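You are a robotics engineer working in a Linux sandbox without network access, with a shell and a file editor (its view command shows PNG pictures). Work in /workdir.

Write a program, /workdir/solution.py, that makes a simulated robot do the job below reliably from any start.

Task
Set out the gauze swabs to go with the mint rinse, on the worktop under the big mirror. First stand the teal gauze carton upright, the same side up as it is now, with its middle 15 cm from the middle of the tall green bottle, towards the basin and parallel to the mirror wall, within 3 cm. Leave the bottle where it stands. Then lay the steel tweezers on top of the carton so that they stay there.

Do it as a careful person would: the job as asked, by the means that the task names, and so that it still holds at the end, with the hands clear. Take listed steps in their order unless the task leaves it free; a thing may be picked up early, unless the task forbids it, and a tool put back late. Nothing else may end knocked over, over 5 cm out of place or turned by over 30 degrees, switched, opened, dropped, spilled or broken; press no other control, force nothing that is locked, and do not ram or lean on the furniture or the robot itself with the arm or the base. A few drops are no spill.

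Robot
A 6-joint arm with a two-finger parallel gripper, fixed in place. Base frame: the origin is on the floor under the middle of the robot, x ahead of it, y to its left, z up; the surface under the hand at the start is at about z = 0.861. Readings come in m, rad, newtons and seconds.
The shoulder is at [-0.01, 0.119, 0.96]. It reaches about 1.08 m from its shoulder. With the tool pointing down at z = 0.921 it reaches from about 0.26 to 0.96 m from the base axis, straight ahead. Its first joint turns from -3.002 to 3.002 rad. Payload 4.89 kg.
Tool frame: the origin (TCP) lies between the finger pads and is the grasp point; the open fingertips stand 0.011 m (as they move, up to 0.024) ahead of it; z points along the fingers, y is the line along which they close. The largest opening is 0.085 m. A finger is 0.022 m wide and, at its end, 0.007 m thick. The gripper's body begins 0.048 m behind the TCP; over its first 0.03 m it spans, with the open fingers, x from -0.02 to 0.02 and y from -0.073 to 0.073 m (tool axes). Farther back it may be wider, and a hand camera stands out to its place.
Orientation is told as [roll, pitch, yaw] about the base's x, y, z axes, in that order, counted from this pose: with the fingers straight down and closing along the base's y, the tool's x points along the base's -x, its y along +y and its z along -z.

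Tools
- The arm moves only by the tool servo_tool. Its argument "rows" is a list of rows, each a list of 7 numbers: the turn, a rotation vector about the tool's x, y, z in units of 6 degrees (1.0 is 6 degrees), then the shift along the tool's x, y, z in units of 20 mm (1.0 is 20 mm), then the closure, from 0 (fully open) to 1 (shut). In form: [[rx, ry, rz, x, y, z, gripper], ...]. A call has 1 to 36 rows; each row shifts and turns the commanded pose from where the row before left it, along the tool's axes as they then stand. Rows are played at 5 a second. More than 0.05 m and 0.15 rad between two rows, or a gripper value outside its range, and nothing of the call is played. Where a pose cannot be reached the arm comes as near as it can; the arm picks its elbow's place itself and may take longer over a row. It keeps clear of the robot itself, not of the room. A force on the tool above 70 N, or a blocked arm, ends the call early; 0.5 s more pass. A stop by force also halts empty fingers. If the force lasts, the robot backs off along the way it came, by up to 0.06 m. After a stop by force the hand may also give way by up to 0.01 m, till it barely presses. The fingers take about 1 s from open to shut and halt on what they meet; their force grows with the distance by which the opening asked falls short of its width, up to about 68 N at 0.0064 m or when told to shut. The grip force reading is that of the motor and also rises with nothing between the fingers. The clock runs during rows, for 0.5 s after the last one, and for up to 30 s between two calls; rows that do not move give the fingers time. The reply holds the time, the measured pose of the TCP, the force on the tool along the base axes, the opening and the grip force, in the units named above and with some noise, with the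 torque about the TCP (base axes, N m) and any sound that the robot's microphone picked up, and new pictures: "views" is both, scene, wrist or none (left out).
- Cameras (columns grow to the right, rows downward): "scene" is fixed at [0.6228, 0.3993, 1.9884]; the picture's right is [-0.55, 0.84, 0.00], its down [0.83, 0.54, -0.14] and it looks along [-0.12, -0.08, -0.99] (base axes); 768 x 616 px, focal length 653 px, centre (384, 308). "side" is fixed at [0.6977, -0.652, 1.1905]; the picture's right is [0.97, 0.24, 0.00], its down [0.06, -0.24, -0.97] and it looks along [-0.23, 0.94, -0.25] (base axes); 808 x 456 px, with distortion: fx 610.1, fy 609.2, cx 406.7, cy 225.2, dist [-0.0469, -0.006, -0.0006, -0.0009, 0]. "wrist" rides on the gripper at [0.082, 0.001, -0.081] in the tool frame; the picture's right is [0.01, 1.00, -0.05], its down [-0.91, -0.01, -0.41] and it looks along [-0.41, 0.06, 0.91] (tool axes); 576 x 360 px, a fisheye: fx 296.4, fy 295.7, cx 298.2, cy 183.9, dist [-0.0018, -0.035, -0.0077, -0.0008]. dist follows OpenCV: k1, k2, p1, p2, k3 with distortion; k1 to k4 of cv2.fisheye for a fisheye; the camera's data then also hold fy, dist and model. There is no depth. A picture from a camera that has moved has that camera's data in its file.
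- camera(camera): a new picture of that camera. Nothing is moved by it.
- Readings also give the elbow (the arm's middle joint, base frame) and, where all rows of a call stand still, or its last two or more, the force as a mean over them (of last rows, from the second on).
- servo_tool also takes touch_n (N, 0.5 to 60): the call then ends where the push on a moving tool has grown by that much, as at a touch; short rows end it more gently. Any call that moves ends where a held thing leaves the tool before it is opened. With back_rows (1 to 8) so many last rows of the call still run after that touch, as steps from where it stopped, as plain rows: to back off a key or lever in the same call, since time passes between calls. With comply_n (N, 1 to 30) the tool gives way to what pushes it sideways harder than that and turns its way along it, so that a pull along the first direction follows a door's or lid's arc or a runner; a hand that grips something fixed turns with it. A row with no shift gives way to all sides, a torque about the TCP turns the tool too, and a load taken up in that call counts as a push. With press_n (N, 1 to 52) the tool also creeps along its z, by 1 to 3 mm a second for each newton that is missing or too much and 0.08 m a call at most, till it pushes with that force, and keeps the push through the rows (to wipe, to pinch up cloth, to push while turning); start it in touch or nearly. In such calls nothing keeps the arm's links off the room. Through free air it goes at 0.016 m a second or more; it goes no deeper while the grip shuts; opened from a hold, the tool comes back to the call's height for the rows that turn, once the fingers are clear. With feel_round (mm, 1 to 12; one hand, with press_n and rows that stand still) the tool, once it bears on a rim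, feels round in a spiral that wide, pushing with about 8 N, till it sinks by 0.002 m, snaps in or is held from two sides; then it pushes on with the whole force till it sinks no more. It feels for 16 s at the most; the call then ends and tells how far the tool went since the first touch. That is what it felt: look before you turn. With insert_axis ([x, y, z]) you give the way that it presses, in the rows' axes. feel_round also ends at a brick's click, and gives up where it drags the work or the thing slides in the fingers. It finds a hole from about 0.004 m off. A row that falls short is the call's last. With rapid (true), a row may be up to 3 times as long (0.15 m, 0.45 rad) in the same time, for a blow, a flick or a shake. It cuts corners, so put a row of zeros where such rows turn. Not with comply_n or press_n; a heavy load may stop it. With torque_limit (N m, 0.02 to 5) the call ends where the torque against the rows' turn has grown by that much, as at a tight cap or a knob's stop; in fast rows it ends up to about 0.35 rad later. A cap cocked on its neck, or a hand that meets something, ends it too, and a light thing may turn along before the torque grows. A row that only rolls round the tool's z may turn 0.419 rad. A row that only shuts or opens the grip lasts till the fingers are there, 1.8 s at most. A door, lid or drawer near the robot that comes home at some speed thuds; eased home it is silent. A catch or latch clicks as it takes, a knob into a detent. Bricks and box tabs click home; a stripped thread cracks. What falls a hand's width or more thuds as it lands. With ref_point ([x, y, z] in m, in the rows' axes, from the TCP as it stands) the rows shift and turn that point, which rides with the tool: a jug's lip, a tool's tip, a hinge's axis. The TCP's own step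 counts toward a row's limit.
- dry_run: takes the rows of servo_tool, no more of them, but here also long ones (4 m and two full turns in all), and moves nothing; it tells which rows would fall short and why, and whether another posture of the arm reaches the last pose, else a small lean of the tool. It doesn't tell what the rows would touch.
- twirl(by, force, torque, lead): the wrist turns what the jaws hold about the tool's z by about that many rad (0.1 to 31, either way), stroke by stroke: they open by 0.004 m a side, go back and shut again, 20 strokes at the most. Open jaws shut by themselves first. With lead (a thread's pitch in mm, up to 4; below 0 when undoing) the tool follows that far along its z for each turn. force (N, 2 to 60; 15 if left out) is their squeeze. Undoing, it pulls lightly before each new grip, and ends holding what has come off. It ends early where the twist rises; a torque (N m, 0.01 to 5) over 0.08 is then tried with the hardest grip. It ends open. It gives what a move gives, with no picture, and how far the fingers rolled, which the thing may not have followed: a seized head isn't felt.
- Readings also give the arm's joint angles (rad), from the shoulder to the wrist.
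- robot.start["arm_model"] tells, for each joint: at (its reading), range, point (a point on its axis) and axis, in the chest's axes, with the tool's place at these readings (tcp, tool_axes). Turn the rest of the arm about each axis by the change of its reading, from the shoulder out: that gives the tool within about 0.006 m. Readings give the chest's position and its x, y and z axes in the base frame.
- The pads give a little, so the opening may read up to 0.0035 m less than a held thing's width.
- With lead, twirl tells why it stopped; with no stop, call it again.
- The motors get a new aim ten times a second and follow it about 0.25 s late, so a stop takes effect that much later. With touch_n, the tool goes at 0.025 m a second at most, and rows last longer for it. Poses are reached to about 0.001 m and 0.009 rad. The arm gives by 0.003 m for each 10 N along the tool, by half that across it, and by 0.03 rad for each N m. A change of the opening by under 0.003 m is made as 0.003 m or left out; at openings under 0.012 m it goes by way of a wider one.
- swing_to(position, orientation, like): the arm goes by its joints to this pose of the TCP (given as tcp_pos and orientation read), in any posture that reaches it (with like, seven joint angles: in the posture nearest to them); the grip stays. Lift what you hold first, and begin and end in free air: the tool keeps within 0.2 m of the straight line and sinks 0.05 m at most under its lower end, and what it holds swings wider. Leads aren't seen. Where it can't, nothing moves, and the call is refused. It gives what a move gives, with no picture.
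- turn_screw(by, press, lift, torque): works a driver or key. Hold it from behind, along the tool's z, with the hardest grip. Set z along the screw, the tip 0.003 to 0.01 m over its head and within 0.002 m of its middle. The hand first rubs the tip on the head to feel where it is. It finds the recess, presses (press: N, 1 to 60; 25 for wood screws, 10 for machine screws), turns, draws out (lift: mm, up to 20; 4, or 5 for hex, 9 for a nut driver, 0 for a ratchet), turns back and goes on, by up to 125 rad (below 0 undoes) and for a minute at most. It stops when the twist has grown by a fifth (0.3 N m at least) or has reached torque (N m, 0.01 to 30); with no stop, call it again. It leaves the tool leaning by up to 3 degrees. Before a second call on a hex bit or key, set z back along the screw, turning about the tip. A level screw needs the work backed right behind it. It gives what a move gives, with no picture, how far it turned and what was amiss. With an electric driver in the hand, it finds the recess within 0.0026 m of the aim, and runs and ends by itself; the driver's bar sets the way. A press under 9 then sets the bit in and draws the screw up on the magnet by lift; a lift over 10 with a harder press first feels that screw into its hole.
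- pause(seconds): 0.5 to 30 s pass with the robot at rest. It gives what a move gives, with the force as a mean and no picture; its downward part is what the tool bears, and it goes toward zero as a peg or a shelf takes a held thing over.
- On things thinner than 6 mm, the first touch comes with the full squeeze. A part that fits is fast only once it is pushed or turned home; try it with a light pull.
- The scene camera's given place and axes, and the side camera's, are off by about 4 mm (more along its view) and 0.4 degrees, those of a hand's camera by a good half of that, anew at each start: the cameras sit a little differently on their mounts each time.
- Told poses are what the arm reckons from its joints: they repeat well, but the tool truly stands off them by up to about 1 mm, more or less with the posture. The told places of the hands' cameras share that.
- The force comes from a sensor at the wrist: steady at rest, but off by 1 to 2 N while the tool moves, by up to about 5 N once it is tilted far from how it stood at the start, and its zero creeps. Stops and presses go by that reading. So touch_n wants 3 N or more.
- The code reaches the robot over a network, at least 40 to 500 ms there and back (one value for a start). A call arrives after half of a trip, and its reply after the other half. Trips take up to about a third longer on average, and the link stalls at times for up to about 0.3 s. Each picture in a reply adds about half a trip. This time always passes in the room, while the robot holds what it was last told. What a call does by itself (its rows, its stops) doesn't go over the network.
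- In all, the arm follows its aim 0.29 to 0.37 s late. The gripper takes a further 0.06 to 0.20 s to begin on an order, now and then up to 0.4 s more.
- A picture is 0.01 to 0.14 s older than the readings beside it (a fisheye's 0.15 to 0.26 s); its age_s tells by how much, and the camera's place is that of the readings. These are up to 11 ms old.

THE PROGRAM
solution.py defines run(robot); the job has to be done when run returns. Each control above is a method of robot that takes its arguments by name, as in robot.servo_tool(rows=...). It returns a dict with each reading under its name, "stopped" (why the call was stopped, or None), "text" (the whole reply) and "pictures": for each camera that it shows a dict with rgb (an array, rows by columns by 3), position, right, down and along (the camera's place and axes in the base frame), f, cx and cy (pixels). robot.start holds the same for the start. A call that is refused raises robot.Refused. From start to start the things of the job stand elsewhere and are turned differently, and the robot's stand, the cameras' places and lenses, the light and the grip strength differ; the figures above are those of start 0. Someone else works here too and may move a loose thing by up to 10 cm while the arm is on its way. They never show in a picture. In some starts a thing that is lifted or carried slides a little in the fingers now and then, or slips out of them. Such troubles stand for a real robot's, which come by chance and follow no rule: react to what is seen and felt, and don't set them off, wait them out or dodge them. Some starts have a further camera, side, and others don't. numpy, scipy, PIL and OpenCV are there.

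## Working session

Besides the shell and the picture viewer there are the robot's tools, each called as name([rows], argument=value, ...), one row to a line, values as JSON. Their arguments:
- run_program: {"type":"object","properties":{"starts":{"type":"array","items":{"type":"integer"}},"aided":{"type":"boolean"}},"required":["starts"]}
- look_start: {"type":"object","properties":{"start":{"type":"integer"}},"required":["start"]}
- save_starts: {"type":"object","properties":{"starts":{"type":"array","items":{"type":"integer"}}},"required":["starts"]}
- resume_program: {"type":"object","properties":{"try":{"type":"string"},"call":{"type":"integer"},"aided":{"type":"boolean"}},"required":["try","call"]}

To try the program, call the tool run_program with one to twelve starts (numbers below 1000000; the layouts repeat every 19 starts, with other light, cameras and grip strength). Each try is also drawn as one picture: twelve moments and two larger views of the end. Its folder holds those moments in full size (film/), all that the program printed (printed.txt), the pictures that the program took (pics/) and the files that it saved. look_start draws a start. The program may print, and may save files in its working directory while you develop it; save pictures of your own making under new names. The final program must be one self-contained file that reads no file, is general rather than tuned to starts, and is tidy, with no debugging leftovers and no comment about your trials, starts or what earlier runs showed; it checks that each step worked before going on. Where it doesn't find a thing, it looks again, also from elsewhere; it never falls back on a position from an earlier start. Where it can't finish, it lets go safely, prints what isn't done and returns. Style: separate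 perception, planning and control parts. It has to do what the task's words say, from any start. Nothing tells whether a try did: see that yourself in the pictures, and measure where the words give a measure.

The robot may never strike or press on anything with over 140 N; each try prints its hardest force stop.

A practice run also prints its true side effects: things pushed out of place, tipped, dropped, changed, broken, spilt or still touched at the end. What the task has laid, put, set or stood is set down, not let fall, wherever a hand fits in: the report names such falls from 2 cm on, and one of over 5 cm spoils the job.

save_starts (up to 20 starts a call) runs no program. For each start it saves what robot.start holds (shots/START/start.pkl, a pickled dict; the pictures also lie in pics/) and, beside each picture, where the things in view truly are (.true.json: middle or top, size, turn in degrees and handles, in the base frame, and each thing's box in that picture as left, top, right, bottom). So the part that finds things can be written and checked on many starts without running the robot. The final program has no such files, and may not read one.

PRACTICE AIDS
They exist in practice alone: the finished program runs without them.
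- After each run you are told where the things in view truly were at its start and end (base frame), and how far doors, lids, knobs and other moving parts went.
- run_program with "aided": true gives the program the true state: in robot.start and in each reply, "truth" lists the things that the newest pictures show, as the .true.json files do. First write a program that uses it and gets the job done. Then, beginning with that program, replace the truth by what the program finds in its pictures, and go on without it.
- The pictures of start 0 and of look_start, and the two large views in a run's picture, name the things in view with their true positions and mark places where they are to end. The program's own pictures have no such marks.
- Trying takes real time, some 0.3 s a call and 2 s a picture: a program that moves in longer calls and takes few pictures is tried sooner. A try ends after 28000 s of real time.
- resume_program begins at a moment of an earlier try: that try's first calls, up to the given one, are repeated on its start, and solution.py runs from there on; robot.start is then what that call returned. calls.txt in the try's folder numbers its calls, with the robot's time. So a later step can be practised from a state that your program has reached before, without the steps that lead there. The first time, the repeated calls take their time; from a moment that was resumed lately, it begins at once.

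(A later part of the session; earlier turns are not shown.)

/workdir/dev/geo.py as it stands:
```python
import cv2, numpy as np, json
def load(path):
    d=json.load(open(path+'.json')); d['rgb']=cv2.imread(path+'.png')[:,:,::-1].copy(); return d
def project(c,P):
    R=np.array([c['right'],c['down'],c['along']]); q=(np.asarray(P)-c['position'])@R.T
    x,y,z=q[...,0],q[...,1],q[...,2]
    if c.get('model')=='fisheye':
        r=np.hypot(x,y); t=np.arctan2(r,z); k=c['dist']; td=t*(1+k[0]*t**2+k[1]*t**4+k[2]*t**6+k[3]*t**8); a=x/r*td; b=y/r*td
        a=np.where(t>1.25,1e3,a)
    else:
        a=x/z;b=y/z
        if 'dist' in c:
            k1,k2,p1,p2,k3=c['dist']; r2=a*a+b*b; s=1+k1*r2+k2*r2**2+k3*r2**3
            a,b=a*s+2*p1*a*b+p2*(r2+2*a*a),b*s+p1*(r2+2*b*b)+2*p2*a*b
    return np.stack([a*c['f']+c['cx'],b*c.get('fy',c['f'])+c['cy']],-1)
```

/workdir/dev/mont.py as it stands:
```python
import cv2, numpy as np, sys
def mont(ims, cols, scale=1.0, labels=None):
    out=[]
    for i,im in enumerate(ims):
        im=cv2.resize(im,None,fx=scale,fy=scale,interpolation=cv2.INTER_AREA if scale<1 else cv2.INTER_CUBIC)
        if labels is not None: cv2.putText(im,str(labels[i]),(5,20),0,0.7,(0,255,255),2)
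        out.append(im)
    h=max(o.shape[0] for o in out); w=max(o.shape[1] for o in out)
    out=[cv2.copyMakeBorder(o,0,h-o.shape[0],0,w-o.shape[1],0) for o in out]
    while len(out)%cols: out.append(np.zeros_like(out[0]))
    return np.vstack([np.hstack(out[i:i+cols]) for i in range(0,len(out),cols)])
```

run_program(starts=[96,97,99,100,101,102,107,108,109,111], aided=true)

```text
start 96: the program ran to its end; ended at 20 s after 8 calls; force stops 0; side effects: none; picture: runs/004_start96/film.png
truly, at the start (base frame, m): gauze box middle [0.734, 0.43, 0.888], turned 3.0 degrees; mirror worktop top [0.625, 0.265, 0.858], turned 3.0 degrees; tweezers middle [0.581, 0.026, 0.862], turned 5.0 degrees; mint rinse bottle middle [0.684, 0.281, 0.953], turned 3.0 degrees
truly, at the end (base frame, m): gauze box middle [0.734, 0.43, 0.888], turned 3.0 degrees; mirror worktop top [0.625, 0.265, 0.858], turned 3.0 degrees; tweezers middle [0.581, 0.026, 0.862], turned 5.0 degrees; mint rinse bottle middle [0.684, 0.281, 0.953], turned 3.0 degrees; sensor lead middle [0.611, -0.318, 0.861]; x-ray sensor middle [0.616, -0.32, 0.861], turned 22.0 degrees; putty catalyst tub middle [1.026, 0.073, 0.948], turned -87.0 degrees
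truly, parts that move: glass cabinet left door slides from 0 (shut) to 720 (open) mm: 102.9 at the start, 102.9 to 102.9 on the way, 102.9 at the end

start 97: the program ran to its end; ended at 22 s after 8 calls; force stops 0; side effects: none; picture: runs/004_start97/film.png
truly, at the start (base frame, m): gauze box middle [0.488, 0.439, 0.883], turned 7.0 degrees; mirror worktop top [0.618, 0.31, 0.853], turned 7.0 degrees; tweezers middle [0.55, 0.175, 0.857], turned 32.0 degrees
truly, at the end (base frame, m): gauze box middle [0.488, 0.439, 0.883], turned 7.0 degrees; mirror worktop top [0.618, 0.31, 0.853], turned 7.0 degrees; tweezers middle [0.55, 0.175, 0.857], turned 32.0 degrees; mint rinse bottle middle [0.615, 0.474, 0.948], turned 7.0 degrees
truly, parts that move: glass cabinet left door slides from 0 (shut) to 720 (open) mm: 0 at the start, 0 to 0 on the way, 0 at the end

start 99: the program ran to its end; ended at 24 s after 8 calls; force stops 0; side effects: none; picture: runs/004_start99/film.png
truly, at the start (base frame, m): gauze box middle [0.804, 0.372, 0.895], turned 4.0 degrees; mirror worktop top [0.639, 0.208, 0.865], turned 4.0 degrees; tweezers middle [0.628, -0.143, 0.869], turned -67.0 degrees; mint rinse bottle middle [0.73, 0.27, 0.96], turned 4.0 degrees
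truly, at the end (base frame, m): gauze box middle [0.804, 0.372, 0.895], turned 4.0 degrees; mirror worktop top [0.639, 0.208, 0.865], turned 4.0 degrees; tweezers middle [0.628, -0.143, 0.869], turned -67.0 degrees; sensor lead middle [0.642, -0.402, 0.869]; hygiene trolley top drawer middle [0.603, -0.235, 0.696], slid to 0.0 (shut 0.0, open 0.31); x-ray sensor middle [0.653, -0.413, 0.869], turned -63.0 degrees; hygiene trolley fourth drawer middle [0.603, -0.235, 0.591], slid to 0.0 (shut 0.0, open 0.31); glass cabinet right door middle [0.965, -0.296, 1.03], slid to 0.0 (shut 0.0, open 0.72); mirror cabinet top drawer middle [0.593, 0.178, 0.719], slid to 0.0 (shut 0.0, open 0.36); mint rinse bottle middle [0.73, 0.27, 0.96], turned 4.0 degrees; mask box middle [1.055, -0.158, 0.958], turned -86.0 degrees
truly, parts that move: glass cabinet left door slides from 0 (shut) to 720 (open) mm: 0 at the start, 0 to 0 on the way, 0 at the end; mirror cabinet top drawer slides from 0 (shut) to 360 (open) mm: 0 at the start, 0 to 0 on the way, 0 at the end; glass cabinet right door slides from 0 (shut) to 720 (open) mm: 0 at the start, 0 to 0 on the way, 0 at the end; hygiene trolley top drawer slides from 0 (shut) to 310 (open) mm: 0 at the start, 0 to 0 on the way, 0 at the end; hygiene trolley fourth drawer slides from 0 (shut) to 310 (open) mm: 0 at the start, 0 to 0 on the way, 0 at the end

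start 100: the program ran to its end; ended at 19 s after 8 calls; force stops 0; side effects: none; picture: runs/004_start100/film.png
truly, at the start (base frame, m): gauze box middle [0.428, 0.37, 0.888], turned 5.0 degrees; mirror worktop top [0.587, 0.231, 0.858], turned 5.0 degrees; tweezers middle [0.519, -0.098, 0.862], turned -69.0 degrees; sensor lead middle [0.597, -0.341, 0.862]; x-ray sensor middle [0.611, -0.341, 0.862], turned 12.0 degrees; glass cabinet right door middle [0.918, -0.27, 1.023], slid to 0.0 (shut 0.0, open 0.72); hygiene trolley top drawer middle [0.556, -0.212, 0.689], slid to 0.0 (shut 0.0, open 0.31)
truly, at the end (base frame, m): gauze box middle [0.428, 0.37, 0.888], turned 5.0 degrees; mirror worktop top [0.587, 0.231, 0.858], turned 5.0 degrees; tweezers middle [0.519, -0.098, 0.862], turned -69.0 degrees; sensor lead middle [0.597, -0.341, 0.862]; x-ray sensor middle [0.611, -0.341, 0.862], turned 12.0 degrees; hygiene trolley top drawer middle [0.556, -0.212, 0.689], slid to 0.0 (shut 0.0, open 0.31); mint rinse bottle middle [0.512, 0.272, 0.953], turned 5.0 degrees; mirror cabinet top drawer middle [0.488, 0.196, 0.712], slid to 0.0529 (shut 0.0, open 0.36); hygiene trolley fourth drawer middle [0.556, -0.212, 0.584], slid to 0.0 (shut 0.0, open 0.31); root file box middle [0.376, 0.165, 0.682], turned -86.0 degrees; glass cabinet right door middle [0.918, -0.27, 1.023], slid to 0.0 (shut 0.0, open 0.72)
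truly, parts that move: glass cabinet right door slides from 0 (shut) to 720 (open) mm: 0 at the start, 0 to 0 on the way, 0 at the end; hygiene trolley top drawer slides from 0 (shut) to 310 (open) mm: 0 at the start, 0 to 0 on the way, 0 at the end; glass cabinet left door slides from 0 (shut) to 720 (open) mm: 0 at the start, 0 to 0 on the way, 0 at the end; corner cabinet top drawer slides from 0 (shut) to 360 (open) mm: 0 at the start, 0 to 0 on the way, 0 at the end; mirror cabinet top drawer slides from 0 (shut) to 360 (open) mm: 52.9 at the start, 52.9 to 52.9 on the way, 52.9 at the end; hygiene trolley fourth drawer slides from 0 (shut) to 310 (open) mm: 0 at the start, 0 to 0 on the way, 0 at the end

start 101: the program ran to its end; ended at 22 s after 7 calls; force stops 0; side effects: none; picture: runs/004_start101/film.png
truly, at the start (base frame, m): gauze box middle [0.418, 0.626, 0.884], turned 5.0 degrees; mirror worktop top [0.628, 0.276, 0.854], turned 5.0 degrees; tweezers middle [0.757, 0.031, 0.858], turned 97.0 degrees; mint rinse bottle middle [0.829, 0.135, 0.949], turned 5.0 degrees
truly, at the end (base frame, m): gauze box middle [0.418, 0.626, 0.884], turned 5.0 degrees; mirror worktop top [0.628, 0.276, 0.854], turned 5.0 degrees; tweezers middle [0.757, 0.031, 0.858], turned 97.0 degrees; mint rinse bottle middle [0.829, 0.135, 0.949], turned 5.0 degrees; eugenol dropper bottle middle [1.024, -0.038, 1.183], turned -85.0 degrees; bur stand middle [1.03, -0.118, 1.167], turned -85.0 degrees; putty catalyst tub middle [1.033, 0.093, 0.945], turned -85.0 degrees; glass cabinet right door middle [0.958, -0.225, 1.019], slid to 0.0 (shut 0.0, open 0.72); mask box middle [1.048, -0.086, 0.947], turned -85.0 degrees; bond dropper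 bottle middle [1.037, -0.197, 1.183], turned -85.0 degrees; primer dropper bottle middle [1.042, -0.257, 1.183], turned -85.0 degrees; x-ray sensor middle [0.624, -0.286, 0.858], turned 5.0 degrees; putty base tub middle [1.013, 0.333, 0.945], turned -85.0 degrees; sensor lead middle [0.62, -0.29, 0.857]
truly, parts that move: corner cabinet top drawer slides from 0 (shut) to 360 (open) mm: 0 at the start, 0 to 0 on the way, 0 at the end; glass cabinet right door slides from 0 (shut) to 720 (open) mm: 0 at the start, 0 to 0 on the way, 0 at the end

start 102: the program ran to its end; ended at 24 s after 8 calls; force stops 0; side effects: none; picture: runs/004_start102/film.png
truly, at the start (base frame, m): gauze box middle [0.59, 0.45, 0.887], turned -2.0 degrees; mirror worktop top [0.586, 0.206, 0.857], turned -2.0 degrees; tweezers middle [0.467, -0.115, 0.861], turned -168.0 degrees
truly, at the end (base frame, m): gauze box middle [0.59, 0.45, 0.887], turned -2.0 degrees; mirror worktop top [0.586, 0.206, 0.857], turned -2.0 degrees; tweezers middle [0.467, -0.115, 0.861], turned -168.0 degrees; sensor lead middle [0.499, -0.381, 0.86]; x-ray sensor middle [0.499, -0.391, 0.861], turned 34.0 degrees; mirror cabinet top drawer middle [0.509, 0.181, 0.711], slid to 0.0276 (shut 0.0, open 0.36)
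truly, parts that move: glass cabinet left door slides from 0 (shut) to 720 (open) mm: 0 at the start, 0 to 0 on the way, 0 at the end; mirror cabinet top drawer slides from 0 (shut) to 360 (open) mm: 27.6 at the start, 27.6 to 27.6 on the way, 27.6 at the end

start 107: the program ran to its end; ended at 23 s after 8 calls; force stops 0; side effects: none; picture: runs/004_start107/film.png
truly, at the start (base frame, m): gauze box middle [0.837, 0.268, 0.883], turned -5.0 degrees; mirror worktop top [0.634, 0.105, 0.853], turned -5.0 degrees; tweezers middle [0.746, -0.288, 0.857], turned -68.0 degrees; mint rinse bottle middle [0.508, 0.2, 0.948], turned -5.0 degrees; x-ray sensor middle [0.533, -0.448, 0.857], turned -5.0 degrees
truly, at the end (base frame, m): gauze box middle [0.837, 0.268, 0.883], turned -5.0 degrees; mirror worktop top [0.634, 0.105, 0.853], turned -5.0 degrees; tweezers middle [0.746, -0.288, 0.857], turned -68.0 degrees; glass cabinet right door middle [0.873, -0.445, 1.018], slid to 0.0 (shut 0.0, open 0.72); mask box middle [0.985, -0.324, 0.946], turned -95.0 degrees; x-ray sensor middle [0.533, -0.448, 0.857], turned -5.0 degrees; sensor lead middle [0.529, -0.45, 0.856]; bur stand middle [0.962, -0.352, 1.166], turned -95.0 degrees; putty base tub middle [0.967, -0.523, 0.944], turned -95.0 degrees; eugenol dropper bottle middle [0.97, -0.272, 1.182], turned -95.0 degrees; putty catalyst tub middle [1.027, -0.124, 0.944], turned -131.0 degrees; hygiene trolley top drawer middle [0.526, -0.326, 0.684], slid to 0.0 (shut 0.0, open 0.31); hygiene trolley fourth drawer middle [0.526, -0.326, 0.579], slid to 0.0 (shut 0.0, open 0.31)
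truly, parts that move: glass cabinet left door slides from 0 (shut) to 720 (open) mm: 0 at the start, 0 to 0 on the way, 0 at the end; mirror cabinet top drawer slides from 0 (shut) to 360 (open) mm: 0 at the start, 0 to 0 on the way, 0 at the end; glass cabinet right door slides from 0 (shut) to 720 (open) mm: 0 at the start, 0 to 0 on the way, 0 at the end; hygiene trolley top drawer slides from 0 (shut) to 310 (open) mm: 0 at the start, 0 to 0 on the way, 0 at the end; hygiene trolley fourth drawer slides from 0 (shut) to 310 (open) mm: 0 at the start, 0 to 0 on the way, 0 at the end

start 108: the program ran to its end; ended at 22 s after 8 calls; force stops 0; side effects: none; picture: runs/004_start108/film.png
truly, at the start (base frame, m): gauze box middle [0.753, 0.463, 0.894], turned 5.0 degrees; mirror worktop top [0.646, 0.215, 0.864], turned 5.0 degrees; tweezers middle [0.874, -0.139, 0.868], turned 46.0 degrees; mint rinse bottle middle [0.692, 0.105, 0.959], turned 5.0 degrees
truly, at the end (base frame, m): gauze box middle [0.753, 0.463, 0.894], turned 5.0 degrees; mirror worktop top [0.646, 0.215, 0.864], turned 5.0 degrees; tweezers middle [0.874, -0.139, 0.868], turned 46.0 degrees; glass cabinet right door middle [0.975, -0.288, 1.029], slid to 0.0 (shut 0.0, open 0.72); mask box middle [1.065, -0.149, 0.957], turned -85.0 degrees; mint rinse bottle middle [0.692, 0.105, 0.959], turned 5.0 degrees; sensor lead middle [0.65, -0.385, 0.867]; x-ray sensor middle [0.658, -0.391, 0.867], turned 58.0 degrees; bur stand middle [1.048, -0.18, 1.176], turned -85.0 degrees; eugenol dropper bottle middle [1.041, -0.1, 1.193], turned -85.0 degrees; putty base tub middle [1.081, -0.348, 0.954], turned -85.0 degrees; bond dropper bottle middle [1.054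, -0.26, 1.193], turned -85.0 degrees; primer dropper bottle middle [1.059, -0.32, 1.193], turned -85.0 degrees; putty base tub middle [1.032, 0.241, 0.954], turned -81.0 degrees
truly, parts that move: glass cabinet left door slides from 0 (shut) to 720 (open) mm: 0 at the start, 0 to 0 on the way, 0 at the end; glass cabinet right door slides from 0 (shut) to 720 (open) mm: 0 at the start, 0 to 0 on the way, 0 at the end

start 109: the program ran to its end; ended at 24 s after 8 calls; force stops 0; side effects: none; picture: runs/004_start109/film.png
truly, at the start (base frame, m): gauze box middle [0.582, 0.566, 0.89], turned 6.0 degrees; mirror worktop top [0.557, 0.238, 0.86], turned 6.0 degrees; tweezers middle [0.637, -0.079, 0.864], turned 116.0 degrees; mint rinse bottle middle [0.743, 0.274, 0.955], turned 6.0 degrees; mirror cabinet top drawer middle [0.511, 0.207, 0.714], slid to 0.0 (shut 0.0, open 0.36); corner cabinet top drawer middle [0.481, 0.507, 0.714], slid to 0.0 (shut 0.0, open 0.36)
truly, at the end (base frame, m): gauze box middle [0.582, 0.566, 0.89], turned 6.0 degrees; mirror worktop top [0.557, 0.238, 0.86], turned 6.0 degrees; tweezers middle [0.637, -0.079, 0.864], turned 116.0 degrees; x-ray sensor middle [0.58, -0.31, 0.865], turned -7.0 degrees; sensor lead middle [0.568, -0.323, 0.863]; hygiene trolley top drawer middle [0.533, -0.205, 0.691], slid to 0.0 (shut 0.0, open 0.31); glass cabinet right door middle [0.896, -0.257, 1.025], slid to 0.0 (shut 0.0, open 0.72); mask box middle [0.983, -0.116, 0.953], turned -84.0 degrees; putty catalyst tub middle [0.965, 0.063, 0.95], turned -84.0 degrees; mint rinse bottle middle [0.743, 0.274, 0.955], turned 6.0 degrees; mirror cabinet top drawer middle [0.511, 0.207, 0.714], slid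 to 0.0 (shut 0.0, open 0.36); eugenol dropper bottle middle [0.958, -0.068, 1.189], turned -84.0 degrees; hygiene trolley fourth drawer middle [0.533, -0.205, 0.586], slid to 0.0 (shut 0.0, open 0.31); bur stand middle [0.966, -0.148, 1.172], turned -84.0 degrees; putty base tub middle [1.003, -0.315, 0.95], turned -84.0 degrees
truly, parts that move: mirror cabinet top drawer slides from 0 (shut) to 360 (open) mm: 0 at the start, 0 to 0 on the way, 0 at the end; corner cabinet top drawer slides from 0 (shut) to 360 (open) mm: 0 at the start, 0 to 0 on the way, 0 at the end; glass cabinet left door slides from 0 (shut) to 720 (open) mm: 114.3 at the start, 114.3 to 114.3 on the way, 114.3 at the end; glass cabinet right door slides from 0 (shut) to 720 (open) mm: 0 at the start, 0 to 0 on the way, 0 at the end; hygiene trolley top drawer slides from 0 (shut) to 310 (open) mm: 0 at the start, 0 to 0 on the way, 0 at the end; hygiene trolley fourth drawer slides from 0 (shut) to 310 (open) mm: 0 at the start, 0 to 0 on the way, 0 at the end

start 111: the program ran to its end; ended at 26 s after 8 calls; force stops 0; side effects: none; picture: runs/004_start111/film.png
truly, at the start (base frame, m): gauze box middle [0.456, 0.566, 0.89], turned -3.0 degrees; mirror worktop top [0.608, 0.191, 0.86], turned -3.0 degrees; tweezers middle [0.431, -0.112, 0.864], turned 105.0 degrees; mint rinse bottle middle [0.432, 0.189, 0.955], turned -3.0 degrees
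truly, at the end (base frame, m): gauze box middle [0.456, 0.566, 0.89], turned -3.0 degrees; mirror worktop top [0.608, 0.191, 0.86], turned -3.0 degrees; tweezers middle [0.431, -0.112, 0.864], turned 105.0 degrees; mint rinse bottle middle [0.432, 0.189, 0.955], turned -3.0 degrees; sensor lead middle [0.522, -0.397, 0.863]; x-ray sensor middle [0.526, -0.402, 0.863], turned 45.0 degrees
truly, parts that move: corner cabinet top drawer slides from 0 (shut) to 360 (open) mm: 35.6 at the start, 35.6 to 35.6 on the way, 35.6 at the end
```

```bash
cd /workdir; cat > dev/v1.py <<'E'
import sys; sys.path.insert(0,'dev')
from geo import *
from mont import mont
import pickle,glob
ims=[]
for s,k in [(96,0),(97,1),(101,0),(107,0),(108,0),(108,1),(109,2),(111,0)]:
    L=pickle.load(open(f'runs/004_start{s}/data.pkl','rb')); c,r,T=L[k]
    X,Y=np.meshgrid(np.arange(0.25,1.1,0.002),np.arange(-0.95,0.85,0.002),indexing='ij')
    p=project(c,np.stack([X,Y,X*0+0.861],-1)).astype(np.float32)
    ims.append(cv2.remap(c['rgb'][:,:,::-1].copy(),p[...,0],p[...,1],1))
cv2.imwrite('dev/a.png',mont(ims,2,0.8))
E
python3 dev/v1.py
cat > dev/col.py <<'E'
import sys; sys.path.insert(0,'dev')
from geo import *
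import os
for i in sorted(os.listdir('shots'),key=int)[:40:2]:
  s=i
  for cam in ('wrist','scene'):
    c=load(f'shots/{i}/pics/000_{cam}'); T={t['name']:t for t in json.load(open(f'shots/{i}/pics/000_{cam}.true.json'))['things']}
    im=c['rgb'].astype(np.float32); m=np.median(im[im.sum(2)>150],0); im=im/m*0.6
    hsv=cv2.cvtColor(im,cv2.COLOR_RGB2HSV); s+=f' || {m}'
    for n in ('gauze box','mint rinse bottle'):
        if n in T and 'box' in T[n]:
            l,t,r,b=T[n]['box']; h=hsv[max(t,0):b,max(l,0):r].reshape(-1,3); h=h[(h[:,1]>0.35)&(h[:,2]>0.2)]
            if len(h)>30: s+=f" {n[0]} H{np.percentile(h[:,0],[5,50,95]).round()} S{np.percentile(h[:,1],50):.2f} V{np.percentile(h[:,2],50):.2f}"
  print(s)
E
python3 dev/col.py
```

```text
0 || [123. 118. 117.] g H[194. 195. 196.] S0.61 V0.51 m H[142. 144. 145.] S0.57 V0.47 || [126. 121. 128.] g H[192. 193. 199.] S0.76 V0.53 m H[138. 142. 145.] S0.60 V0.45
2 || [163. 156. 150.] g H[181. 182. 185.] S0.60 V0.53 || [164. 154. 148.] g H[129. 183. 184.] S0.69 V0.45
4 || [111. 114. 107.] g H[192. 195. 198.] S0.68 V0.41 m H[140. 144. 146.] S0.54 V0.49 || [118. 118. 114.] g H[191. 193. 195.] S0.73 V0.39 m H[138. 141. 142.] S0.58 V0.58
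6 || [132. 125. 116.] g H[190. 191. 193.] S0.66 V0.56 || [132. 123. 118.] g H[192. 194. 196.] S0.59 V0.48
8 || [161. 155. 144.] g H[129. 185. 187.] S0.57 V0.55 m H[127. 130. 186.] S0.55 V0.58 || [144. 140. 131.] g H[183. 185. 187.] S0.68 V0.50 m H[125. 129. 131.] S0.49 V0.55
10 || [142. 135. 126.] g H[187. 188. 190.] S0.62 V0.44 m H[133. 135. 136.] S0.54 V0.58 || [129. 125. 129.] g H[187. 189. 191.] S0.49 V0.42 m H[132. 134. 136.] S0.49 V0.40
12 || [150. 146. 128.] g H[192. 193. 196.] S0.71 V0.49 || [117. 118. 112.] g H[181. 186. 189.] S0.79 V0.48
14 || [189. 191. 194.] g H[186. 188. 192.] S0.63 V0.45 m H[141. 144. 146.] S0.50 V0.49 || [187. 181. 178.] g H[186. 187. 188.] S0.66 V0.42 m H[136. 139. 142.] S0.45 V0.31
16 || [177. 164. 173.] m H[137. 139. 141.] S0.53 V0.56 || [155. 151. 151.] g H[191. 193. 195.] S0.56 V0.51 m H[132. 137. 139.] S0.51 V0.50
18 || [162. 154. 133.] || [131. 122. 123.] g H[189. 191. 193.] S0.68 V0.47
20 || [114. 132. 130.] g H[134. 138. 197.] S0.54 V0.49 || [135. 137. 130.] g H[190. 191. 193.] S0.59 V0.42
22 || [142. 131. 137.] g H[185. 187. 190.] S0.69 V0.44 || [121. 124. 125.] g H[189. 191. 193.] S0.63 V0.58
28 || [154. 154. 140.] g H[185. 187. 189.] S0.63 V0.42 || [156. 145. 138.] g H[189. 191. 194.] S0.44 V0.43
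34 || [140. 123. 130.] g H[191. 193. 196.] S0.75 V0.47 m H[131. 136. 141.] S0.52 V0.29 || [127. 126. 134.] g H[193. 195. 197.] S0.56 V0.50 m H[132. 137. 142.] S0.57 V0.45
1001 || [135. 121. 120.] g H[185. 187. 190.] S0.72 V0.45 || [149. 140. 129.] g H[188. 190. 192.] S0.52 V0.47
3003 || [141. 134. 140.] g H[190. 193. 195.] S0.66 V0.40 || [145. 138. 129.] g H[192. 194. 196.] S0.67 V0.40
5005 || [129. 111.  99.] g H[189. 191. 193.] S0.61 V0.42 m H[134. 137. 140.] S0.50 V0.54 || [129. 124. 115.] g H[192. 194. 196.] S0.49 V0.42 m H[136. 139. 141.] S0.49 V0.51
70007 || [173. 162. 149.] g H[143. 190. 192.] S0.61 V0.43 m H[139. 143. 191.] S0.52 V0.51 || [150. 144. 134.] g H[187. 189. 191.] S0.62 V0.46 m H[135. 139. 142.] S0.56 V0.53
90009 || [163. 139. 127.] m H[129. 135. 139.] S0.50 V0.51 || [127. 131. 119.] g H[183. 186. 189.] S0.55 V0.52 m H[120. 127. 130.] S0.52 V0.39
654321 || [137. 123. 115.] g H[192. 194. 196.] S0.63 V0.54 m H[130. 134. 137.] S0.51 V0.54 || [110. 109.  97.] g H[190. 193. 197.] S0.54 V0.53 m H[126. 133. 136.] S0.55 V0.49
```

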